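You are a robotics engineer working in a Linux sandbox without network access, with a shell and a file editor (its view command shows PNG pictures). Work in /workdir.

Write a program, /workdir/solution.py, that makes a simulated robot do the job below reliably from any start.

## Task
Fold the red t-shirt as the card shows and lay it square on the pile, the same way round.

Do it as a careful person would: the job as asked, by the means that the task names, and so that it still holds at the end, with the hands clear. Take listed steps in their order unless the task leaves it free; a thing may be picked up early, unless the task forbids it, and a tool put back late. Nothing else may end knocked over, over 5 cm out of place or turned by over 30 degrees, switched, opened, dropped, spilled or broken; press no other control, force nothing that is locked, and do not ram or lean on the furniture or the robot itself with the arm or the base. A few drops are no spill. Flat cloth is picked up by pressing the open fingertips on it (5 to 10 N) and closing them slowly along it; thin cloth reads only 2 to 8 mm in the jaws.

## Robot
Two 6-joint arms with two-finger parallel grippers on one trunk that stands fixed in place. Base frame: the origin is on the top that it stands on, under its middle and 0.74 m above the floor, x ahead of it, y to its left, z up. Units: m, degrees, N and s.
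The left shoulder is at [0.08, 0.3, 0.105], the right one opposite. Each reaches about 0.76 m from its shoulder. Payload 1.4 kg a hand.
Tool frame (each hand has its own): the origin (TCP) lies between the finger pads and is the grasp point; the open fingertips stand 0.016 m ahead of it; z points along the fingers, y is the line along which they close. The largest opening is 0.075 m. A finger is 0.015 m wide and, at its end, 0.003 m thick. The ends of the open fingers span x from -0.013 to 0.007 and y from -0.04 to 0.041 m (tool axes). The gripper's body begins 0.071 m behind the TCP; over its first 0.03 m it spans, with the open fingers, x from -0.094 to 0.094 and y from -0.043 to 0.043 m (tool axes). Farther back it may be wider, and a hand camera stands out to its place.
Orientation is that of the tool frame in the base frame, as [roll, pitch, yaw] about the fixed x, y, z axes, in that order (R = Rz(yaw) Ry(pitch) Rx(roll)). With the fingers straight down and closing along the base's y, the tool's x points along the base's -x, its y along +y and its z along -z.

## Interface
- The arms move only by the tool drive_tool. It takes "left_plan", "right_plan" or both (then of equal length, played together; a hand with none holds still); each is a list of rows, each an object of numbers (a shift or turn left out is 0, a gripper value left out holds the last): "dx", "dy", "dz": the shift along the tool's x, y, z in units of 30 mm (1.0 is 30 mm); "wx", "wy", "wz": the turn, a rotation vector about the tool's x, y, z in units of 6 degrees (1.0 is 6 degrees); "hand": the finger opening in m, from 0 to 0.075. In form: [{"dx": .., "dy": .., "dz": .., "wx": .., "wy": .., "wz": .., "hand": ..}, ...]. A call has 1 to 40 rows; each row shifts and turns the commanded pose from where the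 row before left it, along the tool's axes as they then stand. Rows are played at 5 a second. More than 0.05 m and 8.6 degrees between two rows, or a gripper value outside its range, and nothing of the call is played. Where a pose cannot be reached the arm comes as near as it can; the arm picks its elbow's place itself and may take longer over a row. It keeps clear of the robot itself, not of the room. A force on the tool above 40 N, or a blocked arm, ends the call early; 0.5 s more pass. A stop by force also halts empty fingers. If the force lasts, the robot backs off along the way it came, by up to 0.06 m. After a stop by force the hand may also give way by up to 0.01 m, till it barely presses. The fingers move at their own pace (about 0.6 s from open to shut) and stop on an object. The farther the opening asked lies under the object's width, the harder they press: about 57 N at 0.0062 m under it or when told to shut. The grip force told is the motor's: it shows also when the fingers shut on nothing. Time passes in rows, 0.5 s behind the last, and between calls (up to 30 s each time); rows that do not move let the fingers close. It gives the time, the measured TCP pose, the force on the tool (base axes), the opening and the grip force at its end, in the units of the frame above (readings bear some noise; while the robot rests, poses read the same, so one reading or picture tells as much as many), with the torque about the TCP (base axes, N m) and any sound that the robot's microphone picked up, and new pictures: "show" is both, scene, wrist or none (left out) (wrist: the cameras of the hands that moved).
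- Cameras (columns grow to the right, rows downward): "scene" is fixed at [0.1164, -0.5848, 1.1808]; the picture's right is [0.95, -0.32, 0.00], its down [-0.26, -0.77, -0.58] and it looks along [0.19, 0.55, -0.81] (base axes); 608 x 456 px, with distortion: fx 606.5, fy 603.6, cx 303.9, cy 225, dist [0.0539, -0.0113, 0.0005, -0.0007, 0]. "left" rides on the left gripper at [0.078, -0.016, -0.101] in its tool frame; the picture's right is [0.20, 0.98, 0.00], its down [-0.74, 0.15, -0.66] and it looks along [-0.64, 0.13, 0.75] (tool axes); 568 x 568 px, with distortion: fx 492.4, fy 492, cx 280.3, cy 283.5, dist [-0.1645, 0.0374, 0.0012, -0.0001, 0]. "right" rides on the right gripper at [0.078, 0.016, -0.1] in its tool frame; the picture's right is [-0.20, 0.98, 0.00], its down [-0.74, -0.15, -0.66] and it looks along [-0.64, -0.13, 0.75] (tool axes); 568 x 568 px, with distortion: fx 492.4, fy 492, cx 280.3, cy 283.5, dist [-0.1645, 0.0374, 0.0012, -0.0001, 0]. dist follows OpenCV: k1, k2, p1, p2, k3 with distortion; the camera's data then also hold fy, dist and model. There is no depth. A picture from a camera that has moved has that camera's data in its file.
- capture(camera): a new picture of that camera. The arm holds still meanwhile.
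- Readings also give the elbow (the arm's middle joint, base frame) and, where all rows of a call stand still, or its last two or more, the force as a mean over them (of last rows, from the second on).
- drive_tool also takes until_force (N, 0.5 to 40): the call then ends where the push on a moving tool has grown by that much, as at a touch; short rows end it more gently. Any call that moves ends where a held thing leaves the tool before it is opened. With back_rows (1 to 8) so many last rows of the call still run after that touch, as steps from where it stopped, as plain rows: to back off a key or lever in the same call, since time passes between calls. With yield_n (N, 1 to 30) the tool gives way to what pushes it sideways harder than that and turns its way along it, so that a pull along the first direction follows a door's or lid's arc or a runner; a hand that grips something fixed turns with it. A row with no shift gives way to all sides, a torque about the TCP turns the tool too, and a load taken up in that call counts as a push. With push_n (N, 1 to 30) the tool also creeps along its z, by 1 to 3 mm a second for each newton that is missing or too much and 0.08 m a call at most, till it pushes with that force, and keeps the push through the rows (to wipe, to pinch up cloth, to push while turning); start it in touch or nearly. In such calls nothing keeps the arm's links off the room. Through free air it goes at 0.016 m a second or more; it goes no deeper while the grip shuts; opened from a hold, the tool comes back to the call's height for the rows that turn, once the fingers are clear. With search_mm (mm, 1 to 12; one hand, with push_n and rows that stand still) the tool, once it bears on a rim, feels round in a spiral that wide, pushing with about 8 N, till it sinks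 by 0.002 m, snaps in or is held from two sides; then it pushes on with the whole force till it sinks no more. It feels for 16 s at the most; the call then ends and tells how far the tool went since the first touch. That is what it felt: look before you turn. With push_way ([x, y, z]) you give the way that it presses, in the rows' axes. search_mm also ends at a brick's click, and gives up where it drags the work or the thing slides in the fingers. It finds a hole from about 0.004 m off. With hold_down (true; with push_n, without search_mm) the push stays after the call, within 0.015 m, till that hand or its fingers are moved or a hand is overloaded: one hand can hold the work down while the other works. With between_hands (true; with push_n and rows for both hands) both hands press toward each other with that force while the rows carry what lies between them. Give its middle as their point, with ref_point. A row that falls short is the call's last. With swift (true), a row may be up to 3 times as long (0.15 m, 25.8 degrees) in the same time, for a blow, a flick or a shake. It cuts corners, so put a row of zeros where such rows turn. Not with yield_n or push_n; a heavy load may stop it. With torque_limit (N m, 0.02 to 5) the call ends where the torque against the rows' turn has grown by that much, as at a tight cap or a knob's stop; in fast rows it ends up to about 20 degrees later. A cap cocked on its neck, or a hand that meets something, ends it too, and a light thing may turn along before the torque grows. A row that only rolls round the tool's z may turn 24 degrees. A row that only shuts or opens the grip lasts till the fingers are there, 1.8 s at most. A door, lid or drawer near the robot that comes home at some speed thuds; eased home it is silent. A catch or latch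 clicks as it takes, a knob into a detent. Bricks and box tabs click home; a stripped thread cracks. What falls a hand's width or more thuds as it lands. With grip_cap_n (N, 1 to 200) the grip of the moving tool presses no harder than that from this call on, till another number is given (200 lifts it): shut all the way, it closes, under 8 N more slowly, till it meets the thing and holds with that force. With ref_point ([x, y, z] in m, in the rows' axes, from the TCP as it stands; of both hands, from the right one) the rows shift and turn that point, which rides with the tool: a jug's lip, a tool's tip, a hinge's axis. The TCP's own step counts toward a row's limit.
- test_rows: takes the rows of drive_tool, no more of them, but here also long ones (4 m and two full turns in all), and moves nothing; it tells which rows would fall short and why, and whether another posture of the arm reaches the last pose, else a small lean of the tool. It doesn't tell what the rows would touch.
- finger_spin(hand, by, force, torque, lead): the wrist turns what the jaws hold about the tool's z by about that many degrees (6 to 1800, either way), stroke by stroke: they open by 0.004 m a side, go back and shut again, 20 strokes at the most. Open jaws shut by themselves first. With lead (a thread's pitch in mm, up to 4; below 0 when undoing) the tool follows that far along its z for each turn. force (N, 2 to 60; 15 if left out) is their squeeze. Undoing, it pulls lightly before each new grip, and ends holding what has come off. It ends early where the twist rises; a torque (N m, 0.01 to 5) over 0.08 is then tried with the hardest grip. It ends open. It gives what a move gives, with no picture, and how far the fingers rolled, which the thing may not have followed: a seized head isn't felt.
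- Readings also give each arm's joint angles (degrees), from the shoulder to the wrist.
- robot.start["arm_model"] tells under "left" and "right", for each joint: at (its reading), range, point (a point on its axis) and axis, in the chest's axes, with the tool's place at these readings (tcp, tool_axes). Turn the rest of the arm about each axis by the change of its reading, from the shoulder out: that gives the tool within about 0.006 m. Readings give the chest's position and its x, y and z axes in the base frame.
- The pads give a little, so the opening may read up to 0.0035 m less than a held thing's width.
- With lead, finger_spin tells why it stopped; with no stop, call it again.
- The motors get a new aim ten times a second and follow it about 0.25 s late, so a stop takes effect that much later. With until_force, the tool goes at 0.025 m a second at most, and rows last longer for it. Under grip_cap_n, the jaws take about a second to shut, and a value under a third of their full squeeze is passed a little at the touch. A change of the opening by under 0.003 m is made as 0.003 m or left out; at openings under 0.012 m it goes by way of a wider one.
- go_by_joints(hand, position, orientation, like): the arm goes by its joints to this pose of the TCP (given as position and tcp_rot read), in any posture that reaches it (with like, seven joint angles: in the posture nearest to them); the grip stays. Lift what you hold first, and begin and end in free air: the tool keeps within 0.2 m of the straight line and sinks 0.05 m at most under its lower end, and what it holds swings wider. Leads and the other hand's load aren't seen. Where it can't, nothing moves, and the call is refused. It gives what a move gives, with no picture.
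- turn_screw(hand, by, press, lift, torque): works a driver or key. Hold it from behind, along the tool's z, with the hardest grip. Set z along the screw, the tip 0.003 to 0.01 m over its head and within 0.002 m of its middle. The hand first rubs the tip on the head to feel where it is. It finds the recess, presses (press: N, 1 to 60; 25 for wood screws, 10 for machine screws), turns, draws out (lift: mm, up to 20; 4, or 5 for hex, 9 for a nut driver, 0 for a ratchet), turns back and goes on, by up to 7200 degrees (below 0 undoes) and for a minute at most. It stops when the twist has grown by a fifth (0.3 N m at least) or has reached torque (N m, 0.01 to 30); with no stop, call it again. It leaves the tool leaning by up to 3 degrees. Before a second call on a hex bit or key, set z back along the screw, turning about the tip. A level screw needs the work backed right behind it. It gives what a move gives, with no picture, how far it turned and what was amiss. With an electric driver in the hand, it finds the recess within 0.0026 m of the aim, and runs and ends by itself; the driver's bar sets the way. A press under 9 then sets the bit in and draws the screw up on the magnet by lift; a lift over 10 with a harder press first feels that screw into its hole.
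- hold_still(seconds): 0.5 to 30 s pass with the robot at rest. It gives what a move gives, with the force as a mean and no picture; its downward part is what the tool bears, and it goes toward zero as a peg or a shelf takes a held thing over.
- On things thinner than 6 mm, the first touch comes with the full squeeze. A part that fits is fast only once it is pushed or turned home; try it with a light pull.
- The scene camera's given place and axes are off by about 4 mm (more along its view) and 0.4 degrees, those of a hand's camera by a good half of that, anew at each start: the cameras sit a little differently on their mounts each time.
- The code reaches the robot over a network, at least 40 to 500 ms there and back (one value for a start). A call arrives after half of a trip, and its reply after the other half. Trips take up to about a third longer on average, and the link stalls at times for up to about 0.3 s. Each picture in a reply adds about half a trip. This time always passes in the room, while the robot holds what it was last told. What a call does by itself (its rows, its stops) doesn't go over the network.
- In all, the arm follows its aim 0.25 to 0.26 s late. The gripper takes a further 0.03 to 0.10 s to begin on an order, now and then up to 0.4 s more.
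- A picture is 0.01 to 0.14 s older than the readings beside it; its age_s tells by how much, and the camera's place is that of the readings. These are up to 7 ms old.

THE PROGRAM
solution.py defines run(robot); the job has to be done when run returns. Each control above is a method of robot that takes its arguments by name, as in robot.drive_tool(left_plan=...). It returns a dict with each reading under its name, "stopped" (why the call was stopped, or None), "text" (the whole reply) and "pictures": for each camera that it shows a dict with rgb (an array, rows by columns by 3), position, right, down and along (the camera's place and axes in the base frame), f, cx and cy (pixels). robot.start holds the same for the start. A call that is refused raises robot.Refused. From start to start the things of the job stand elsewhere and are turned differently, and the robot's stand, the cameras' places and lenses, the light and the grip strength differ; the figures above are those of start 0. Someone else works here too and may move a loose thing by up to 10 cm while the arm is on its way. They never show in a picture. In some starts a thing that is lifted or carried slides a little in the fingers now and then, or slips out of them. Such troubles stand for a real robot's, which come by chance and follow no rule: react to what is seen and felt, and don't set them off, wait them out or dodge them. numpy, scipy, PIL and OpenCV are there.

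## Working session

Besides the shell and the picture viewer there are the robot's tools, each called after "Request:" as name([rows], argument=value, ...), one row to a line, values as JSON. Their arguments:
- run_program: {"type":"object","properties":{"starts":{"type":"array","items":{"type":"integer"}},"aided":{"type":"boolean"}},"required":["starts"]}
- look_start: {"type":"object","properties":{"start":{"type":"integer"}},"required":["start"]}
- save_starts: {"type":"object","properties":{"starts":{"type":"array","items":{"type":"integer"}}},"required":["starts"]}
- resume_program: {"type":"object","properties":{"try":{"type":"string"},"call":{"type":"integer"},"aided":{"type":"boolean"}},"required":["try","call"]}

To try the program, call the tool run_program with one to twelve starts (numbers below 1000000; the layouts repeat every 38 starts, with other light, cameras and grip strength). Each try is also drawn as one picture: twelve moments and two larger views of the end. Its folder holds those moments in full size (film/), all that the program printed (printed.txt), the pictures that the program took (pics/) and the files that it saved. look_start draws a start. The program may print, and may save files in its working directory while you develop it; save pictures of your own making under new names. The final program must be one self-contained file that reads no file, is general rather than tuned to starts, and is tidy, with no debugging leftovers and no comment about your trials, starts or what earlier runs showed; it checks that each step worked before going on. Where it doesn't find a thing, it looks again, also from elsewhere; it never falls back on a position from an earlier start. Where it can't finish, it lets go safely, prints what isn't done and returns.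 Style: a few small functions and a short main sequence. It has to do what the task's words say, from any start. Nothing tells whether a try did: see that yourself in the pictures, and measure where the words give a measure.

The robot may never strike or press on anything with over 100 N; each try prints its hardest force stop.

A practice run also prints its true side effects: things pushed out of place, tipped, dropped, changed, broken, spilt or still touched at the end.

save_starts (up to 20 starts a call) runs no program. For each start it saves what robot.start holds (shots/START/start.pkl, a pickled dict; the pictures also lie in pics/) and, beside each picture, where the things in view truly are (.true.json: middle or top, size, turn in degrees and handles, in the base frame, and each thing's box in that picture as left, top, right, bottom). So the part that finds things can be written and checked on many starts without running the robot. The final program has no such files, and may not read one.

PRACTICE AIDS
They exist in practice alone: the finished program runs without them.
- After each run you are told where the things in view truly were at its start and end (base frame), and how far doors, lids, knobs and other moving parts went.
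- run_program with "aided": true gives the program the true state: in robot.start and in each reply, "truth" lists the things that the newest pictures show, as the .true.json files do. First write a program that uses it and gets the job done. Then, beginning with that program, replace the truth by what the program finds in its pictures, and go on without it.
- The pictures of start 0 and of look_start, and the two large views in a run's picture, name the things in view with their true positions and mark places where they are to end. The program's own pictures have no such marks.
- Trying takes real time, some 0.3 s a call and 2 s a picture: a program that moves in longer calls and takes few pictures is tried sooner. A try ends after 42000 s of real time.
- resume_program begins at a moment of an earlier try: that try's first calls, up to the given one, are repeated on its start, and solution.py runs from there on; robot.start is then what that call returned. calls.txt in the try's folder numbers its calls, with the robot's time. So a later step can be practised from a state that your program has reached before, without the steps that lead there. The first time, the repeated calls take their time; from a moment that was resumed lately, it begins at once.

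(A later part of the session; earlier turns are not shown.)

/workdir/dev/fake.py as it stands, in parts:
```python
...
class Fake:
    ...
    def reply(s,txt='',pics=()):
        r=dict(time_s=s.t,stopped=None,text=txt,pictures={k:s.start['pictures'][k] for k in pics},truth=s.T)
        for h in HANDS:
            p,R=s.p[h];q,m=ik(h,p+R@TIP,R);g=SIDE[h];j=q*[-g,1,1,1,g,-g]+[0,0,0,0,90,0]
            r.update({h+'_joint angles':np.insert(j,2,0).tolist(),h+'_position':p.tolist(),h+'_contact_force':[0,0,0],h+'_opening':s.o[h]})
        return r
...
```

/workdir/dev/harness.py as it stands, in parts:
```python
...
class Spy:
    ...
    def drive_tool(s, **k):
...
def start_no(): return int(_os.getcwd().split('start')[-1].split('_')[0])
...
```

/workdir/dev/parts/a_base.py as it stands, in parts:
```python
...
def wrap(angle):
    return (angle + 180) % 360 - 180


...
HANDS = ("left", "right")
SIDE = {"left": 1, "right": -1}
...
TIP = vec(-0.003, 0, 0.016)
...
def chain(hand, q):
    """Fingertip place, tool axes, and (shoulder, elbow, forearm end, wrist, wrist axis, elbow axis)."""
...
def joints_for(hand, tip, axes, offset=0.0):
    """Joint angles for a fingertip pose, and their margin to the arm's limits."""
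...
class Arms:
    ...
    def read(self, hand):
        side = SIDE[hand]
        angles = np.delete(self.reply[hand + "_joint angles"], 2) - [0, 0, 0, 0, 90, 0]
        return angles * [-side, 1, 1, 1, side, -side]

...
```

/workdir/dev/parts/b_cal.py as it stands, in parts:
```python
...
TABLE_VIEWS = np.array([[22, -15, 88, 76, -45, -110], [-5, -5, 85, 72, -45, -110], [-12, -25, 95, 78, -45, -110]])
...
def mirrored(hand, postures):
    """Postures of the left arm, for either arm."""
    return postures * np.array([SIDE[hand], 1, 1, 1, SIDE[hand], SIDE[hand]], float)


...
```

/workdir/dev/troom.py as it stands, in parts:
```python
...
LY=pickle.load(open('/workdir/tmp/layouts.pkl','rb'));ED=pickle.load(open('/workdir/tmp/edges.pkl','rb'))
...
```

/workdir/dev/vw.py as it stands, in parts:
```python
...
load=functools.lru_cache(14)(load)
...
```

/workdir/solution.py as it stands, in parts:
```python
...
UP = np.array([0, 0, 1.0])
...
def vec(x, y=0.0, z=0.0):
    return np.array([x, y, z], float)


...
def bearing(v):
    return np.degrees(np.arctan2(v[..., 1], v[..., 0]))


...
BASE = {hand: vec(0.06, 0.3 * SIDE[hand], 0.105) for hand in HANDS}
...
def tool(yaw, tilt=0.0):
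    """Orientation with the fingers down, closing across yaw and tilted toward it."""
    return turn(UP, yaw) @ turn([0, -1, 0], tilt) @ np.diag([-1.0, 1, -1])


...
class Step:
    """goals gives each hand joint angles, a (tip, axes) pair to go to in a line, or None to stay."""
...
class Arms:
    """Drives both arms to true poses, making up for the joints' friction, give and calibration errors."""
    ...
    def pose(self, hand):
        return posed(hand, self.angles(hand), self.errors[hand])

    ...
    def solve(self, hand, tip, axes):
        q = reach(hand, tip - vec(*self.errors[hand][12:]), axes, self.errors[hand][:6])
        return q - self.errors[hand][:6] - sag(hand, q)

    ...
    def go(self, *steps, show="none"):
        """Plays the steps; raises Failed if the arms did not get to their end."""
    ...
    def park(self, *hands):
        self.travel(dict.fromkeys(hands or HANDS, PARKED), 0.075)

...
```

```bash
cd /workdir/dev; cat ld.py | head -40; sed -n 1,30p troom.py; for r in 015 016 019 021; do echo $r; ls ../runs/${r}_start18; head -c 400 ../runs/${r}_start18/printed.txt; head -3 ../runs/${r}_start18/calls.txt | cut -c1-200; done
```

```text
import sys,pickle,time,glob; sys.path.insert(0,'/workdir/dev')
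exec(''.join(open(f).read() for f in sorted(glob.glob('/workdir/dev/parts/*.py'))))
from util import mont
import troom
def load(run):
    D=pickle.load(open(f'/workdir/runs/{run}/log.pkl','rb'));return D
def unpack(D,v):
    v={**v,'rgb':cv2.imdecode(v['rgb'],-1)}
    if 'hand' in v: v['eye'],v['axes']=camera_pose(v,D['errors'][v['hand']]);v['unhidden']=D['unhidden'][v['hand']]
    return v
def tours(D,name,k=1): return [unpack(D,v) for l in D['log'] if l['names'][0]=='tour' and name in l['names'][k:] for c,v in l['pics'].items() if c in HANDS]
def oldview(v): return {**v,'eye':np.array(v['position']),'axes':np.array([v['right'],v['down'],v['along']]).T,'unhidden':v['free']}
def photo(views,z=0.004,power=4):
    t=w=0
    for v in views:
        d=np.minimum(cv2.distanceTransform(np.pad(v['unhidden'].astype(np.uint8),1),cv2.DIST_L2,3)[1:-1,1:-1],150)/150
        k=from_above(v,d,z)[...,None]**power;t=t+from_above(v,v['rgb'],z)*k;w=w+k
    return (t/(w+1e-9)).astype(np.uint8)
def paint(im,polys=(),dots=(),crop=(0.66,0.02,0.5,-0.34),scale=1.25,masks=()):
    im=cv2.resize(im,None,fx=scale,fy=scale,interpolation=cv2.INTER_AREA if scale<1 else cv2.INTER_LINEAR);f=lambda P:((CORNER-np.asarray(P)[...,1::-1])/CELL*scale+(scale-1)/2).round().astype(np.int32)
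    cols=[(255,255,0),(0,255,255),(0,255,0),(255,0,255),(255,255,255)]
    for m,c in zip(masks,cols[::-1]): cv2.polylines(im,cv2.findContours(cv2.resize(m.astype(np.uint8),im.shape[1::-1],interpolation=0),cv2.RETR_LIST,cv2.CHAIN_APPROX_NONE)[0],True,c)
    for k,P in enumerate(polys): cv2.polylines(im,[np.ascontiguousarray(f(P))],False,cols[k%5])
    for p in dots: cv2.circle(im,tuple(map(int,f(p))),2,(0,0,255),-1)
    (c0,r0),(c1,r1)=f(np.array([[crop[0],crop[2]],[crop[1],crop[3]]]));return im[max(r0,0):r1,max(c0,0):c1]
from plan import *
LY=pickle.load(open('/workdir/tmp/layouts.pkl','rb'));ED=pickle.load(open('/workdir/tmp/edges.pkl','rb'))
def px(p): return np.stack([(Y0-p[...,1])/RES,(X0-p[...,0])/RES],-1)
def true_room(n):
    n%=38;t=LY[n];M=np.zeros(SHAPE,np.uint8);X,Y=np.meshgrid(X0-RES*np.arange(SHAPE[0]),Y0-RES*np.arange(SHAPE[1]),indexing='ij');H=np.zeros(SHAPE,np.float32)
    M[((X-Y)/2**.5>ED[n][1]) if n in ED else (X<-0.05)|(X>0.66)]=1
    def f(pose,a,b,v,z):
        r=[px(put(pose,[(s*a/2,u*b/2) for s,u in((1,1),(1,-1),(-1,-1),(-1,1))])).round().astype(np.int32)];cv2.fillPoly(M,r,v);cv2.fillPoly(H,r,z)
    for k,v,z in(('folded blue t-shirt',2,.045),('folded yellow t-shirt',2,.045),('folding card',3,.1),('wash basket',3,.09)):
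        if k in t: o=t[k];f(o['centre'][:2]+[o['yaw']],*o['size'][:2],v,z)
    M[np.hypot(X,Y)<0.05]=3
    for s in(1,-1): f((.06,.3*s,0),.07,.2,4,.01);M[np.hypot(X-.06,Y-.3*s)<0.05]=3
    d=lambda m:cv2.distanceTransform(m.astype(np.uint8),cv2.DIST_L2,5)*RES
    return dict(clear=d(M==0)-d(M>0),height=H,cls=M)
def draw(room,polys,scale=1.45):
    im=np.array([[220,220,220],[120,90,40],[60,120,220],[30,30,30],[110,110,110]],np.uint8)[room['cls']]
    for P,col in polys: cv2.polylines(im,[px(P).round().astype(np.int32)],True,col)
    return cv2.resize(im[20:200,50:260],None,fx=scale,fy=scale)
if __name__=='__main__':
    from util import mont
    ims=[];lab=[]
    for n in [28,6,31,10,25,0,5,16,29,4,33,9,12,18,11]:
        room=true_room(n);polys=[];t=time.time();print(n,end=' ');room['strips']=strip_places(room)
        print(*['%d:%.0f'%(g[2],c) for c,g in room['strips'].values()],end=' ')
        (s,o),(c,g)=min(room['strips'].items(),key=lambda x:x[1][0]);polys.append((put(g,half_outline(s)),(255,0,0)))
        for order,col in((1,(0,160,0)),(-1,(200,0,200))):
            c,g,pl,path=flat_place(room,order);T=TEE.copy();T[T[:,0]<-.4,0]+=pl;polys.append((put(g,T),col));print('| flat %.0f %d %.2f'%(c,g[2],pl),end=' ')
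        c,g,path=open_place(room,.44,.28);polys.append((put(g,[(0,.16),(0,-.16),(-.28,-.22),(-.28,.22)]),(0,0,255)));print('| open %.0f %d'%(c,g[2]))
        ims.append(draw(room,polys));lab.append(n)
    print(time.time()-t);mont(ims,5,'/workdir/tmp/t.png',lab)
015
calls.txt
film
film.png
log.pkl
moves.txt
pics
printed.txt
solution.py
resumed at park 312.9 312.9
   plan 18.1 
   taut 0.145 0.138
   truth [492, 363, 89] [548, 415, 104] [449, 365, 53] [501, 406, 46] [550, 384, 82] 0.19 0.109
1 8.4 s drive_tool
2 11.0 s drive_tool
3 12.5 s drive_tool
016
calls.txt
film
film.png
log.pkl
moves.txt
pics
printed.txt
solution.py
resumed at park 312.9 312.9
   plan 28.3 [ 1  1  1  1  1  1 14  5  1  0  0  0  0  0]
6 rolled  t=328.7 real=47 rows=20S l[364, 214, 190] e[-36, -10, 40] F[-2, -2, -4] o0.0057 r[296, 96, 190] e[36, 17, -33] F[-2, -3, -3] o0.0051 right hand out of reach, approached as far as the arm can: row 8 (row 8: the arm would meet the other arm; short by 0.001 m and 4.0 degrees)
   truth [383, 92, 25] [399, 161 8.4 s drive_tool
2 11.0 s drive_tool
3 12.5 s drive_tool
019
calls.txt
film
film.png
log.pkl
moves.txt
pics
printed.txt
solution.py
resumed at park 312.9 312.9
   plan 1.6 
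   truth [302, 187, 8] [422, 154, 11] [440, 104, 16] [383, 83, 7] [385, 182, 2] 0.3 0.047
   packet [ 0.349  0.082 81.124] 7.0 [ 0.108 -0.073] [-0.111  0.065] [0.018 0.096] [-0.025 -0.122]
   plan 0.0 
   truth [273, 224, 7] [372, 307, 11] [421, 291, 15] [404, 236, 7] [325, 290, 2] 0.3 0.045
   packet [  0.394   0.199 140.159] 6.6 [0.115 0.017] [-0.106 -0.01 8.4 s drive_tool
2 11.0 s drive_tool
3 12.5 s drive_tool
021
calls.txt
film
film.png
log.pkl
moves.txt
pics
printed.txt
solution.py
resumed at park 312.9 312.9
   plan 0.0 
   truth [241, 199, 19] [212, 109, 37] [320, 164, 5] [284, 84, 20] [202, 145, 3] 0.27 0.045
   packet [3.01000e-01 1.03000e-01 1.52263e+02] 3.6 [ 0.106 -0.031] [-0.109  0.004] [0.079 0.096] [-0.097 -0.092]
   plan 1.9 
   truth [438, 173, 3] [434, 43, 2] [420, 117, 6] [384, 86, 15] [487, 80, 2] 0.29 0.042
   packet [ 0.374  0.098 -2.271] 4.3 [ 0.119 -0.065]1 8.4 s drive_tool
2 11.0 s drive_tool
3 12.5 s drive_tool
```

```bash
cd /workdir/dev; python -c "
from vw import *
import troom
for n in range(38):
    L=troom.LY[n]; b=L['folded blue t-shirt']
    print(n,np.round(b['centre'][:2],2),int(wrap(b['yaw']+90)),[ (k[:10],np.round(v['centre'][:2],2).tolist()) for k,v in L.items() if 'shirt' not in k][:4])
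print(troom.LY[20]['folded blue t-shirt'])
"
```

```text
0 [0.48 0.32] 142 [('folding ca', [0.27, 0.59])]
1 [0.56 0.3 ] 116 [('folding ca', [0.32, 0.58])]
2 [0.6 0.4] 105 [('folding ca', [0.29, 0.61])]
3 [0.57 0.44] 119 [('folding ca', [0.28, 0.58])]
4 [0.55 0.38] 169 [('folding ca', [0.3, 0.62])]
5 [0.46 0.38] 126 [('folding ca', [0.28, 0.65])]
6 [0.47 0.22] 116 [('folding ca', [0.32, 0.59])]
7 [0.62 0.33] 131 [('folding ca', [0.32, 0.6])]
8 [0.56 0.28] 133 [('folding ca', [0.34, 0.59])]
9 [0.63 0.43] 128 [('folding ca', [0.32, 0.61])]
10 [0.47 0.25] 141 [('folding ca', [0.35, 0.63])]
11 [ 0.19 -0.54] -25 [('wash baske', [0.55, 0.37]), ('folding ca', [0.47, -0.48])]
12 [0.5  0.26] 157 [('folding ca', [0.27, 0.51])]
13 [0.58 0.4 ] 119 [('folding ca', [0.42, 0.69])]
14 [0.5 0.3] 143 [('folding ca', [0.35, 0.62])]
15 [0.57 0.29] 141 [('folding ca', [0.41, 0.6])]
16 [0.45 0.42] 135 [('folding ca', [0.3, 0.65])]
17 [0.62 0.39] 111 [('folding ca', [0.46, 0.68])]
18 [0.54 0.38] 139 [('folding ca', [0.31, 0.65])]
19 [0.5  0.33] 158 [('folding ca', [0.29, 0.57])]
20 [0.56 0.54] 162 [('folding ca', [0.28, 0.72])]
21 [0.62 0.43] 138 [('folding ca', [0.41, 0.64])]
22 [0.6  0.35] 136 [('folding ca', [0.42, 0.71])]
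23 [0.56 0.32] 135 [('folding ca', [0.3, 0.62])]
24 [0.56 0.37] 158 [('folding ca', [0.3, 0.59])]
25 [0.48 0.26] 125 [('folding ca', [0.29, 0.57])]
26 [ 0.2  -0.59] -19 [('wash baske', [0.55, 0.32]), ('folding ca', [0.56, -0.58])]
27 [0.56 0.38] 155 [('folding ca', [0.32, 0.62])]
28 [0.39 0.28] 158 [('folding ca', [0.31, 0.61])]
29 [0.45 0.42] 115 [('folding ca', [0.27, 0.63])]
30 [0.51 0.31] 134 [('folding ca', [0.32, 0.58])]
31 [0.48 0.24] 122 [('folding ca', [0.35, 0.58])]
32 [0.59 0.36] 129 [('folding ca', [0.4, 0.62])]
33 [0.56 0.37] 134 [('folding ca', [0.4, 0.73])]
34 [ 0.16 -0.5 ] 35 [('folding ca', [0.53, -0.46]), ('wash baske', [0.55, 0.42])]
35 [0.61 0.39] 143 [('folding ca', [0.36, 0.6])]
36 [0.51 0.35] 144 [('folding ca', [0.34, 0.64])]
37 [0.59 0.33] 153 [('folding ca', [0.36, 0.58])]
{'name': 'folded blue t-shirt', 'centre': [0.558, 0.541, 0.031], 'size': [0.189, 0.229, 0.021], 'yaw': 72.0, 'tilt': 0, 'foot_top_z': [0.021, 0.042], 'box': [506, 297, 586, 465]}
```

View /workdir/start0/pics/000_scene.png

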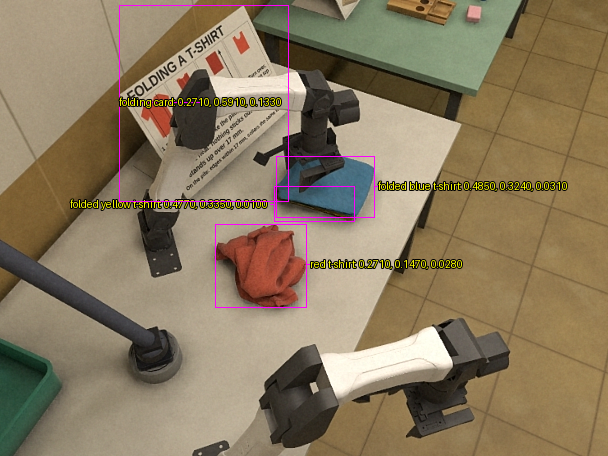

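```bash
cd /workdir/dev; cat > x_pile.py <<'E'
def _t(arms,name):
    for t in arms.reply['truth']:
        if name in t['name']: return np.r_[np.round(np.array(t['centre'])*1e3).astype(int),int(t['yaw'])].tolist()
def run(robot):
    s=start_no();arms=Arms(robot);b=[t for t in robot.start['truth'] if 'blue' in t['name']][0]
    print('start',_t(arms,'blue'),_t(arms,'yellow'))
    h='left';c=vec(*b['centre'][:2],.042);F={0:5,14:3,30:10,36:7}[s]
    def at_(p,a,**k): return Step({h:(p,tool(a))},**k)
    try:
        arms.park();a=bearing(c-BASE[h])+30
        arms.go(Step({h:arms.solve(h,c+.09*UP,tool(a))},.075))
        arms.go(at_(c+.02*UP,a,speed=.2),at_(c+.002*UP,a,rows=2),at_(c,a,rows=1,press=F))
        for d,da in((vec(-.04,-.02),0),(vec(-.04,-.02),-60),(vec(0,0),-90),(vec(0,0),0)):
            arms.go(at_(c+d,a+da,speed=.08,spin=40,press=F),show='scene');print(d,da,np.round(arms.pose(h)[0]*1e3),np.round(arms.reply['left_contact_force']),_t(arms,'blue'),_t(arms,'yellow'))
        arms.go(at_(c+.09*UP,a));arms.park()
    except Exception: _tb.print_exc(limit=-3, file=_sys.stdout)
E
cat parts/*.py harness.py x_pile.py > ../solution.py; grep -h "strip_place\|flip_places" ../runs/023_start{79,86,94,96,107,110}/notes.txt; grep -i -h "blue\|yellow" ../runs/0{15,16,17,18,19,20,21}_start18/printed.txt | head
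```

```text
    strip_place<explore 18.185 [0.34, 0.285, 67.5]
    strip_place<explore 69.126 [0.295, -0.21, -67.5]
    strip_place<explore 28.435 [0.325, 0.27, 67.5]
    strip_place<explore 55.912 [0.4, -0.15, -52.5]
    strip_place<explore 23.932 [0.4, 0.3, 60.0]
    strip_place<explore 68.084 [0.31, -0.21, -67.5]
    flip_places<fold_and_stack [0.295, 0.1, 160.0] [0.375, 0.1, 0.0]
    strip_place<explore 32.013 [0.4, 0.375, 60.0]
    strip_place<explore 243.974 [0.1, 0.045, -150.0]
    flip_places<fold_and_stack [0.28, 0.15, 160.0] [0.36, 0.15, 0.0]
    strip_place<explore 25.005 [0.325, 0.255, 67.5]
    strip_place<explore 51.569 [0.415, -0.15, -52.5]
    strip_place<explore 8.911 [0.34, 0.24, 75.0]
    strip_place<explore 7.741 [0.355, -0.24, -67.5]
```

Request:
run_program(starts=[0,14,30,36], aided=true)

```text
start 0: the program ran to its end; ended at 17 s after 9 calls; force stops 0; side effects: none; picture: runs/024_start0/film.png
truly, at the start (base frame, m): red t-shirt middle [0.271, 0.147, 0.028], its own corners (two of the hem, then the upper outer ends) [[0.318, 0.102, 0.002], [0.333, 0.192, 0.002], [0.318, 0.231, 0.001], [0.272, 0.053, 0.001]], the middle of its top edge [0.191, 0.211, 0.002], 20% lying open; folded blue t-shirt middle [0.485, 0.324, 0.031], turned 52.0 degrees; folded yellow t-shirt middle [0.477, 0.335, 0.01], turned 49.0 degrees; folding card middle [0.271, 0.591, 0.133], turned 34.0 degrees
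truly, at the end (base frame, m): red t-shirt middle [0.271, 0.147, 0.028], its own corners (two of the hem, then the upper outer ends) [[0.318, 0.102, 0.002], [0.333, 0.192, 0.002], [0.318, 0.231, 0.001], [0.272, 0.053, 0.001]], the middle of its top edge [0.191, 0.211, 0.002], 20% lying open; folded blue t-shirt middle [0.464, 0.331, 0.031], turned 43.0 degrees; folded yellow t-shirt middle [0.466, 0.345, 0.01], turned 41.0 degrees; folding card middle [0.271, 0.591, 0.133], turned 34.0 degrees
start [485, 324, 31, 52] [477, 335, 10, 49]
[-0.04 -0.02  0.  ] 0 [453. 308.  38.] [8. 2. 4.] [459, 310, 29, 54] [450, 320, 10, 51]
[-0.04 -0.02  0.  ] -60 [449. 302.  38.] [2. 1. 3.] [432, 307, 29, 36] [438, 323, 10, 34]
[0. 0. 0.] -90 [469. 322.  39.] [-4. -1.  4.] [460, 318, 29, 27] [463, 329, 10, 25]
[0. 0. 0.] 0 [475. 320.  38.] [ 7. -0.  5.] [464, 331, 29, 43] [466, 345, 10, 41]

start 14: the program ran to its end; ended at 18 s after 9 calls; force stops 0; side effects: none; picture: runs/024_start14/film.png
truly, at the start (base frame, m): red t-shirt middle [0.273, 0.052, 0.028], its own corners (two of the hem, then the upper outer ends) [[0.28, -0.013, 0.002], [0.351, 0.045, 0.002], [0.365, 0.084, 0.001], [0.213, -0.019, 0.001]], the middle of its top edge [0.256, 0.153, 0.002], 21% lying open; folded blue t-shirt middle [0.502, 0.303, 0.031], turned 53.0 degrees; folded yellow t-shirt middle [0.493, 0.314, 0.01], turned 51.0 degrees; folding card middle [0.352, 0.616, 0.133], turned 56.0 degrees
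truly, at the end (base frame, m): red t-shirt middle [0.273, 0.052, 0.028], its own corners (two of the hem, then the upper outer ends) [[0.28, -0.013, 0.002], [0.351, 0.045, 0.002], [0.365, 0.084, 0.001], [0.213, -0.019, 0.001]], the middle of its top edge [0.256, 0.153, 0.002], 21% lying open; folded blue t-shirt middle [0.5, 0.3, 0.031], turned 48.0 degrees; folded yellow t-shirt middle [0.496, 0.313, 0.01], turned 46.0 degrees; folding card middle [0.352, 0.616, 0.133], turned 56.0 degrees
start [502, 303, 31, 53] [493, 314, 10, 51]
[-0.04 -0.02  0.  ] 0 [465. 288.  40.] [6. 1. 5.] [474, 287, 30, 55] [464, 296, 10, 53]
[-0.04 -0.02  0.  ] -60 [458. 287.  38.] [-1.  0.  3.] [471, 283, 29, 43] [471, 298, 10, 42]
[0. 0. 0.] -90 [491. 304.  39.] [-9.  1.  2.] [508, 286, 29, 31] [512, 300, 10, 29]
[0. 0. 0.] 0 [499. 304.  38.] [ 3. -1.  3.] [500, 300, 29, 48] [496, 313, 10, 46]

start 30: the program ran to its end; ended at 18 s after 9 calls; force stops 0; side effects: none; picture: runs/024_start30/film.png
truly, at the start (base frame, m): red t-shirt middle [0.311, 0.099, 0.028], its own corners (two of the hem, then the upper outer ends) [[0.349, 0.045, 0.002], [0.382, 0.13, 0.002], [0.375, 0.171, 0.001], [0.293, 0.007, 0.001]], the middle of its top edge [0.247, 0.178, 0.002], 20% lying open; folded blue t-shirt middle [0.507, 0.312, 0.031], turned 44.0 degrees; folded yellow t-shirt middle [0.506, 0.326, 0.01], turned 41.0 degrees; folding card middle [0.325, 0.581, 0.133], turned 60.0 degrees
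truly, at the end (base frame, m): red t-shirt middle [0.311, 0.099, 0.028], its own corners (two of the hem, then the upper outer ends) [[0.349, 0.045, 0.002], [0.382, 0.13, 0.002], [0.375, 0.171, 0.001], [0.293, 0.007, 0.001]], the middle of its top edge [0.247, 0.178, 0.002], 20% lying open; folded blue t-shirt middle [0.465, 0.306, 0.031], turned 50.0 degrees; folded yellow t-shirt middle [0.459, 0.318, 0.01], turned 47.0 degrees; folding card middle [0.325, 0.581, 0.133], turned 60.0 degrees
start [507, 312, 31, 44] [506, 326, 10, 41]
[-0.04 -0.02  0.  ] 0 [480. 305.  36.] [8. 2. 8.] [485, 302, 29, 46] [484, 315, 10, 43]
[-0.04 -0.02  0.  ] -60 [482. 286.  37.] [4. 0. 8.] [464, 290, 29, 28] [466, 301, 10, 25]
[0. 0. 0.] -90 [486. 304.  38.] [-4. -1.  7.] [472, 308, 28, 16] [475, 315, 10, 14]
[0. 0. 0.] 0 [516. 317.  36.] [ 7.  0. 11.] [465, 306, 28, 50] [459, 318, 10, 47]

start 36: the program ran to its end; ended at 16 s after 9 calls; force stops 0; side effects: none; picture: runs/024_start36/film.png
truly, at the start (base frame, m): red t-shirt middle [0.306, 0.067, 0.028], its own corners (two of the hem, then the upper outer ends) [[0.335, 0.008, 0.002], [0.38, 0.088, 0.002], [0.379, 0.129, 0.001], [0.275, -0.021, 0.001]], the middle of its top edge [0.253, 0.155, 0.002], 20% lying open; folded blue t-shirt middle [0.508, 0.351, 0.031], turned 54.0 degrees; folded yellow t-shirt middle [0.499, 0.36, 0.01], turned 51.0 degrees; folding card middle [0.339, 0.639, 0.133], turned 54.0 degrees
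truly, at the end (base frame, m): red t-shirt middle [0.306, 0.067, 0.028], its own corners (two of the hem, then the upper outer ends) [[0.335, 0.008, 0.002], [0.38, 0.088, 0.002], [0.379, 0.129, 0.001], [0.275, -0.021, 0.001]], the middle of its top edge [0.253, 0.155, 0.002], 20% lying open; folded blue t-shirt middle [0.514, 0.339, 0.031], turned 56.0 degrees; folded yellow t-shirt middle [0.504, 0.347, 0.01], turned 54.0 degrees; folding card middle [0.339, 0.639, 0.133], turned 54.0 degrees
start [508, 351, 31, 54] [499, 360, 10, 51]
[-0.04 -0.02  0.  ] 0 [475. 337.  38.] [7. 2. 4.] [481, 335, 29, 58] [471, 344, 10, 56]
[-0.04 -0.02  0.  ] -60 [448. 336.  40.] [ 4. -0.  7.] [485, 336, 29, 56] [475, 345, 10, 53]
[0. 0. 0.] -90 [490. 353.  40.] [-9. -1.  5.] [533, 336, 29, 42] [533, 351, 10, 40]
[0. 0. 0.] 0 [509. 356.  38.] [-6. -1.  0.] [514, 339, 29, 56] [504, 347, 10, 54]
```

```bash
cd /workdir/dev; cat > ../solution.py <<'E'
import time,os
def run(robot):
    t=time.time()
    for i in range(4): robot.capture(camera='scene')
    print('real',round(t%10000),round(time.time()%10000),robot.start['time_s'])
E
grep -n "312.9" ../runs/014_start18/calls.txt; grep -n "^#" ../runs/023_start96/notes.txt | awk '{print $1,$2,$3}' | sed -n 172,212p | tr '\n' ';' | sed 's/[0-9]*:#/#/g'
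```

```text
139:139 312.9 s drive_tool
#172 press_on<pinch<fold_over t=422;#173 pinch<fold_over<fold_hem t=424;#174 carry<fold_over<fold_hem t=428;#175 carry<fold_over<fold_hem t=431;#176 let_go<fold_over<fold_hem t=433;#177 park<let_go<fold_over t=438;#178 tour<close_views<inspect t=440;#179 tour<close_views<inspect t=442;#180 tour<close_views<inspect t=444;#181 park<tour<close_views t=446;#182 press_on<slide<bring t=448;#183 press_on<slide<bring t=450;#184 slide<bring<fold_and_stack t=454;#185 slide<bring<fold_and_stack t=456;#186 park<slide<bring t=458;#187 tour<close_views<inspect t=461;#188 tour<close_views<inspect t=463;#189 tour<close_views<inspect t=466;#190 park<tour<close_views t=469;#191 tour<close_views<find t=472;#192 park<tour<close_views t=474;#193 tour<close_views<inspect t=477;#194 tour<close_views<inspect t=479;#195 tour<close_views<inspect t=482;#196 park<tour<close_views t=485;#197 tour<close_views<find t=488;#198 park<tour<close_views t=490;#199 press_on<pinch<turn_packet_over t=494;#200 press_on<pinch<turn_packet_over t=496;#201 pinch<turn_packet_over<fold_and_stack t=502;#202 carry<turn_packet_over<fold_and_stack t=507;#203 carry<turn_packet_over<fold_and_stack t=509;#204 carry<turn_packet_over<fold_and_stack t=512;#205 let_go<turn_packet_over<fold_and_stack t=520;#206 park<let_go<turn_packet_over t=523;#207 tour<close_views<inspect t=526;#208 tour<close_views<inspect t=527;#209 tour<close_views<inspect t=529;#210 park<tour<close_views t=532;#211 press_on<slide<bring t=535;#212 press_on<slide<bring t=537;
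```

Request:
resume_program(try="024_start0", call=4)

```text
start 0: the program ran to its end; ended at 7 s after 4 calls; force stops 0; side effects: ts pile is still touched; picture: runs/025_start0/film.png
truly, at the start (base frame, m): red t-shirt middle [0.271, 0.147, 0.028], its own corners (two of the hem, then the upper outer ends) [[0.318, 0.102, 0.002], [0.333, 0.192, 0.002], [0.318, 0.231, 0.001], [0.272, 0.053, 0.001]], the middle of its top edge [0.191, 0.211, 0.002], 20% lying open; folded blue t-shirt middle [0.485, 0.324, 0.031], turned 52.0 degrees; folded yellow t-shirt middle [0.477, 0.335, 0.01], turned 49.0 degrees; folding card middle [0.271, 0.591, 0.133], turned 34.0 degrees
truly, at the end (base frame, m): red t-shirt middle [0.271, 0.147, 0.028], its own corners (two of the hem, then the upper outer ends) [[0.318, 0.102, 0.002], [0.333, 0.192, 0.002], [0.318, 0.231, 0.001], [0.272, 0.053, 0.001]], the middle of its top edge [0.191, 0.211, 0.002], 20% lying open; folded blue t-shirt middle [0.459, 0.31, 0.029], turned 54.0 degrees; folded yellow t-shirt middle [0.45, 0.32, 0.01], turned 51.0 degrees; folding card middle [0.271, 0.591, 0.133], turned 34.0 degrees
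real 6186 6189 6.6
```

Request:
resume_program(try="024_start14", call=4)

```text
start 14: the program ran to its end; ended at 9 s after 4 calls; force stops 0; side effects: ts pile is still touched; picture: runs/026_start14/film.png
truly, at the start (base frame, m): red t-shirt middle [0.273, 0.052, 0.028], its own corners (two of the hem, then the upper outer ends) [[0.28, -0.013, 0.002], [0.351, 0.045, 0.002], [0.365, 0.084, 0.001], [0.213, -0.019, 0.001]], the middle of its top edge [0.256, 0.153, 0.002], 21% lying open; folded blue t-shirt middle [0.502, 0.303, 0.031], turned 53.0 degrees; folded yellow t-shirt middle [0.493, 0.314, 0.01], turned 51.0 degrees; folding card middle [0.352, 0.616, 0.133], turned 56.0 degrees
truly, at the end (base frame, m): red t-shirt middle [0.273, 0.052, 0.028], its own corners (two of the hem, then the upper outer ends) [[0.28, -0.013, 0.002], [0.351, 0.045, 0.002], [0.365, 0.084, 0.001], [0.213, -0.019, 0.001]], the middle of its top edge [0.256, 0.153, 0.002], 21% lying open; folded blue t-shirt middle [0.474, 0.287, 0.031], turned 55.0 degrees; folded yellow t-shirt middle [0.464, 0.296, 0.01], turned 53.0 degrees; folding card middle [0.352, 0.616, 0.133], turned 56.0 degrees
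real 6230 6234 7.0
```

```bash
cd /workdir/dev; grep -h "out of reach" ../runs/023_start{82,88,79,83,104}/notes.txt | cut -c1-420; head -c 600 ../runs/023_start82/moves.txt; python - <<'E'
from vw import *
for s in (82,88):
    D=load(f'023_start{s}')
    n=[int(l.split()[0][1:]) for l in open(f'../runs/023_start{s}/notes.txt') if 'out of reach' in l][0]
    for l in D['log']:
        if l['n'] in (n-2,n-1,n):
            st=pickle.loads(l['state']);print(s,l['n'],l['names'][0],[np.round(st['q'][h]).tolist() for h in HANDS],[np.round(joints_for(h,*st['sent'][h])[0]).tolist() for h in HANDS],[np.round(joints_for(h,*l['tips'][h],)[0]-st['errors'][h][:6]).tolist() for h in HANDS])
E
```

```text
#144 let_go<hang_and_lay<lay_by_corners t=398 real=29 rows=5 l[284, 283, 8] e[22, -15, -96] F[1, -1, 0] o0.0198 r[40, -127, 3] e[19, -7, -101] F[0, 1, 0] o0.0200 left hand out of reach, approached as far as the arm can: row 1 (row 1: the arm can't take that pose from this posture; short by 0.0 m and 3.0 degrees)
#119 let_go<hang_and_lay<lay_over t=266 real=28 rows=6S l[223, 260, 8] e[17, -5, -96] F[0, -1, 1] o0.0202 r[94, -65, 10] e[25, 1, -94] F[0, 1, 1] o0.0197 right hand out of reach, approached as far as the arm can: row 1 (row 1: the arm can't take that pose from this posture; short by 0.0 m and 3.0 degrees)
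#167 press_on<pinch<fold_over t=397 real=1 rows=6S l[105, -75, 69] e[2, 4, 69] F[-1, 4, -1] o0.0356 r[210, -120, 67] e[-2, -1, 67] F[-1, 0, 1] o0.0360 left hand out of reach, approached as far as the arm can: row 1 (row 1: the arm would meet the other arm; short by 0.004 m and 4.0 degrees)
#170 press_on<pinch<fold_over t=379 real=1 rows=6S l[113, -61, 73] e[2, 0, 73] F[-2, 2, 0] o0.0360 r[227, -113, 66] e[2, -1, 66] F[-1, 0, 0] o0.0360 left hand out of reach, approached as far as the arm can: row 1 (row 1: the arm would meet the other arm; short by 0.004 m and 4.0 degrees)
#79 carry<hang_and_lay<lay_by_corners t=156 real=147 rows=19S l[300, 299, 41] e[45, -24, 34] F[1, -3, 24] o0.0022 r[99, -67, 11] e[11, 11, 4] F[0, 1, 1] o0.0031 right hand out of reach, approached as far as the arm can: row 19 (row 19: the arm would meet the robot's body; short by 0.006 m and 2.0 degrees)
82 142 carry [[-16.0, 13.0, 75.0, 33.0, -5.0, -54.0], [2.0, -24.0, 96.0, 74.0, 9.0, -52.0]] [[-16.0, 14.0, 76.0, 32.0, -5.0, -54.0], [1.0, -25.0, 97.0, 73.0, 10.0, -53.0]] [[-15.0, 16.0, 72.0, 34.0, -8.0, -54.0], [-0.0, -27.0, 98.0, 75.0, 11.0, -53.0]]
82 143 carry [[3.0, -20.0, 145.0, 37.0, -4.0, -34.0], [78.0, 4.0, 129.0, 66.0, 8.0, 20.0]] [[3.0, -19.0, 145.0, 37.0, -3.0, -34.0], [79.0, 4.0, 129.0, 65.0, 8.0, 20.0]] [[4.0, -16.0, 142.0, 35.0, -5.0, -33.0], [81.0, 3.0, 130.0, 65.0, 7.0, 23.0]]
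82 144 let_go [[5.0, -19.0, 121.0, 68.0, -3.0, -32.0], [81.0, -8.0, 115.0, 84.0, 10.0, 23.0]] [[5.0, -20.0, 120.0, 68.0, -2.0, -32.0], [81.0, -9.0, 115.0, 84.0, 11.0, 23.0]] [[4.0, -16.0, 142.0, 34.0, -6.0, -33.0], [81.0, 3.0, 130.0, 64.0, 8.0, 23.0]]
88 117 carry [[-15.0, 20.0, 57.0, 45.0, -4.0, -77.0], [21.0, -3.0, 74.0, 68.0, -7.0, -99.0]] [[-14.0, 21.0, 56.0, 45.0, -4.0, -77.0], [21.0, -2.0, 75.0, 69.0, -7.0, -99.0]] [[-14.0, 20.0, 58.0, 44.0, -5.0, -77.0], [21.0, -3.0, 75.0, 68.0, -6.0, -100.0]]
88 118 carry [[-1.0, -25.0, 148.0, 48.0, -1.0, -61.0], [83.0, -9.0, 135.0, 44.0, 11.0, -64.0]] [[-0.0, -25.0, 148.0, 49.0, -0.0, -60.0], [83.0, -8.0, 136.0, 43.0, 11.0, -63.0]] [[1.0, -26.0, 148.0, 48.0, -2.0, -59.0], [83.0, -9.0, 135.0, 43.0, 9.0, -64.0]]
88 119 let_go [[15.0, -27.0, 129.0, 75.0, -13.0, -45.0], [75.0, -25.0, 128.0, 56.0, 27.0, -68.0]] [[16.0, -28.0, 128.0, 76.0, -14.0, -44.0], [74.0, -24.0, 127.0, 57.0, 28.0, -68.0]] [[1.0, -26.0, 148.0, 48.0, -2.0, -59.0], [83.0, -9.0, 135.0, 43.0, 9.0, -64.0]]head: cannot open '../runs/023_start82/moves.txt' for reading: No such file or directory
```

```bash
cd /workdir/dev; cat > x_short.py <<'E'
def run(robot):
    s=start_no();arms=Arms(robot);R=arms.robot.r
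    def st(t): print(t,[np.round(arms.read(h)-arms.q[h],1).tolist() for h in HANDS])
    def raw(rows,**k):
        arms.reply=R.drive_tool(left_plan=rows,**k);print([l[:200] for l in arms.reply['text'].split('\n') if 'reach' in l or 'command' in l],arms.reply['stopped'],np.round(arms.read('left'),1))
    try:
        arms.park();st('park')
        if s==0:
            arms.go(Step({'left':np.array([0,0,80,80,0,0.])}));st('there')
            raw([{'wy':1}]*3);raw([{'wy':0}]);raw([{'wy':-1}]*3);raw([{'wy':-1}]*3);raw([{'wy':0}])
        if s==1:
            arms.go(Step({'left':np.array([0,0,80,80,0,0.])}));st('there')
            raw([{'wy':-1}]*3);raw([{'wy':0}]);raw([{'wy':1}]*3)
        if s==2:
            q=np.array([3,-20,145,37,-4,-34.]);tip,ax=chain('left',q)[:2]
            arms.go(Step({'left':(tip+.1*UP,ax)},0.0));arms.go(Step({'left':(tip+.02*UP,ax)}));st('there')
            raw([{'hand':.02},{'dz':-.3}])
        if s==3:
            raw([{'wy':1,'dx':.3}])
            for h in HANDS:
                tip,ax=chain(h,arms.q[h])[:2];like=np.insert(arms.q[h]*[-SIDE[h],1,1,1,SIDE[h],-SIDE[h]]+[0,0,0,0,90,0],2,0)
                t=arms.reply['time_s'];arms.reply=R.go_by_joints(hand=h,position=(tip-ax@TIP).tolist(),orientation=Rotation.from_matrix(ax).as_euler('xyz',degrees=True).tolist(),like=like.tolist());arms.sent[h]=tip,ax
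                print(arms.reply['time_s']-t,[l[:200] for l in arms.reply['text'].split('\n') if l.split(':')[0] not in _KNOWN]);st('joints')
            arms.go(Step({h:mirrored(h,TABLE_VIEWS)[0] for h in HANDS}));st('view');arms.park();st('park')
    except Exception: _tb.print_exc(limit=-3, file=_sys.stdout)
E
cat parts/*.py harness.py x_short.py > ../solution.py
```

```text
(no output)
```

Request:
run_program(starts=[0,1,2,3], aided=true)

```text
start 0: the program ran to its end; ended at 8 s after 7 calls; force stops 0; side effects: none; picture: runs/027_start0/film.png
truly, at the start (base frame, m): red t-shirt middle [0.271, 0.147, 0.028], its own corners (two of the hem, then the upper outer ends) [[0.318, 0.102, 0.002], [0.333, 0.192, 0.002], [0.318, 0.231, 0.001], [0.272, 0.053, 0.001]], the middle of its top edge [0.191, 0.211, 0.002], 20% lying open; folded blue t-shirt middle [0.485, 0.324, 0.031], turned 52.0 degrees; folded yellow t-shirt middle [0.477, 0.335, 0.01], turned 49.0 degrees; folding card middle [0.271, 0.591, 0.133], turned 34.0 degrees
truly, at the end (base frame, m): red t-shirt middle [0.271, 0.147, 0.028], its own corners (two of the hem, then the upper outer ends) [[0.318, 0.102, 0.002], [0.333, 0.192, 0.002], [0.318, 0.231, 0.001], [0.272, 0.053, 0.001]], the middle of its top edge [0.191, 0.211, 0.002], 20% lying open; folded blue t-shirt middle [0.485, 0.324, 0.031], turned 52.0 degrees; folded yellow t-shirt middle [0.477, 0.335, 0.01], turned 49.0 degrees; folding card middle [0.271, 0.591, 0.133], turned 34.0 degrees
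park [[0.9, -0.4, -0.3, 0.0, 0.0, 0.6], [-0.9, -0.8, 0.2, -0.1, -0.1, -0.7]]
there [[0.6, 0.3, 0.2, -0.3, 0.0, 0.8], [-0.9, -0.8, 0.2, -0.1, -0.0, -0.7]]
['left hand out of reach, approached as far as the arm can: row 2 (row 2: joint 4 at its end (1 is at the shoulder); short by 0.001 m and 6.0 degrees)'] None [ 0.5  6.5 72.9 87.4  0.3  0.4]
[] None [ 0.4  6.5 72.9 87.4  0.3  0.4]
[] None [ 0.4 -9.9 92.5 67.   0.5  0.4]
[] None [  0.3 -26.5 112.4  45.6   0.4   0.5]
[] None [  0.4 -26.5 112.4  45.6   0.3   0.6]

start 1: the program ran to its end; ended at 6 s after 5 calls; force stops 0; side effects: none; picture: runs/027_start1/film.png
truly, at the start (base frame, m): red t-shirt middle [0.234, 0.1, 0.028], its own corners (two of the hem, then the upper outer ends) [[0.249, 0.036, 0.002], [0.312, 0.102, 0.002], [0.321, 0.142, 0.001], [0.183, 0.022, 0.001]], the middle of its top edge [0.205, 0.197, 0.002], 20% lying open; folded blue t-shirt middle [0.556, 0.303, 0.031], turned 26.0 degrees; folded yellow t-shirt middle [0.557, 0.314, 0.01], turned 23.0 degrees; folding card middle [0.32, 0.577, 0.133], turned 63.0 degrees
truly, at the end (base frame, m): red t-shirt middle [0.234, 0.1, 0.028], its own corners (two of the hem, then the upper outer ends) [[0.249, 0.036, 0.002], [0.312, 0.102, 0.002], [0.321, 0.142, 0.001], [0.183, 0.022, 0.001]], the middle of its top edge [0.205, 0.197, 0.002], 20% lying open; folded blue t-shirt middle [0.556, 0.303, 0.031], turned 26.0 degrees; folded yellow t-shirt middle [0.557, 0.314, 0.01], turned 23.0 degrees; folding card middle [0.32, 0.577, 0.133], turned 63.0 degrees
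park [[-1.1, -0.9, -0.1, 0.5, 0.7, -1.1], [0.2, -0.7, -0.3, 0.3, -0.2, 0.4]]
there [[-0.3, 0.7, -0.4, 0.3, 0.3, -0.1], [-0.1, -0.7, -0.3, 0.3, -0.2, 0.1]]
[] None [ -0.1 -15.7  99.   60.3   0.5   0.2]
[] None [ -0.2 -15.7  99.   60.3   0.6   0.1]
[] None [-0.1  0.3 80.1 79.9  0.6  0.1]

start 2: the program ran to its end; ended at 6 s after 4 calls; force stops 0; side effects: ts tee is still touched; picture: runs/027_start2/film.png
truly, at the start (base frame, m): red t-shirt middle [0.321, 0.199, 0.028], its own corners (two of the hem, then the upper outer ends) [[0.36, 0.146, 0.002], [0.39, 0.233, 0.002], [0.382, 0.273, 0.001], [0.306, 0.106, 0.001]], the middle of its top edge [0.254, 0.276, 0.002], 20% lying open; folded blue t-shirt middle [0.6, 0.401, 0.031], turned 15.0 degrees; folded yellow t-shirt middle [0.603, 0.409, 0.01], turned 13.0 degrees; folding card middle [0.292, 0.614, 0.133], turned 45.0 degrees
truly, at the end (base frame, m): red t-shirt middle [0.32, 0.198, 0.028], its own corners (two of the hem, then the upper outer ends) [[0.36, 0.146, 0.002], [0.39, 0.233, 0.002], [0.381, 0.274, 0.001], [0.306, 0.106, 0.001]], the middle of its top edge [0.253, 0.276, 0.002], 20% lying open; folding card middle [0.292, 0.614, 0.133], turned 45.0 degrees; folded blue t-shirt middle [0.6, 0.401, 0.031], turned 15.0 degrees; folded yellow t-shirt middle [0.603, 0.409, 0.01], turned 13.0 degrees
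park [[-0.3, -0.1, 0.0, -0.2, 0.3, -0.1], [0.3, -0.7, 0.1, -0.3, -0.5, 0.5]]
there [[0.3, 0.8, -0.1, -0.1, 0.0, -0.1], [0.2, -0.8, 0.4, -0.3, -0.6, 0.5]]
[] None [  3.5 -21.6 141.2  43.8  -4.  -34.1]

start 3: the program ran to its end; ended at 12 s after 6 calls; force stops 0; side effects: none; picture: runs/027_start3/film.png
truly, at the start (base frame, m): red t-shirt middle [0.344, 0.15, 0.028], its own corners (two of the hem, then the upper outer ends) [[0.389, 0.102, 0.002], [0.409, 0.192, 0.002], [0.397, 0.231, 0.001], [0.34, 0.057, 0.001]], the middle of its top edge [0.269, 0.219, 0.002], 21% lying open; folded blue t-shirt middle [0.57, 0.436, 0.031], turned 29.0 degrees; folded yellow t-shirt middle [0.573, 0.448, 0.01], turned 26.0 degrees; folding card middle [0.28, 0.578, 0.133], turned 37.0 degrees
truly, at the end (base frame, m): red t-shirt middle [0.344, 0.15, 0.028], its own corners (two of the hem, then the upper outer ends) [[0.389, 0.102, 0.002], [0.409, 0.192, 0.002], [0.397, 0.231, 0.001], [0.34, 0.057, 0.001]], the middle of its top edge [0.269, 0.219, 0.002], 21% lying open; folding card middle [0.28, 0.578, 0.133], turned 37.0 degrees; folded blue t-shirt middle [0.57, 0.436, 0.031], turned 29.0 degrees; folded yellow t-shirt middle [0.573, 0.448, 0.01], turned 26.0 degrees
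park [[0.1, -0.7, 0.1, 0.3, 0.1, 0.3], [-0.4, -0.7, -0.2, -0.1, -0.5, 0.4]]
[] None [  0.2 -32.6 109.3  78.2   0.4   0.3]
1.2999999999999998 []
joints [[0.1, 0.1, -0.5, 0.7, 0.1, 0.2], [-0.4, -0.7, 0.1, -0.1, -0.5, 0.4]]
1.2000000000000002 []
joints [[0.1, 0.1, -0.5, 0.7, 0.1, 0.2], [-0.1, -0.4, 0.1, 0.0, -0.5, 0.3]]
view [[0.5, 0.8, -0.3, 0.4, -0.2, 0.4], [-0.3, 0.6, -0.1, -0.2, 0.1, -0.1]]
park [[-0.0, -0.6, 0.2, -0.1, 0.1, 0.3], [0.1, -0.5, 0.1, 0.4, -0.3, -0.2]]
```

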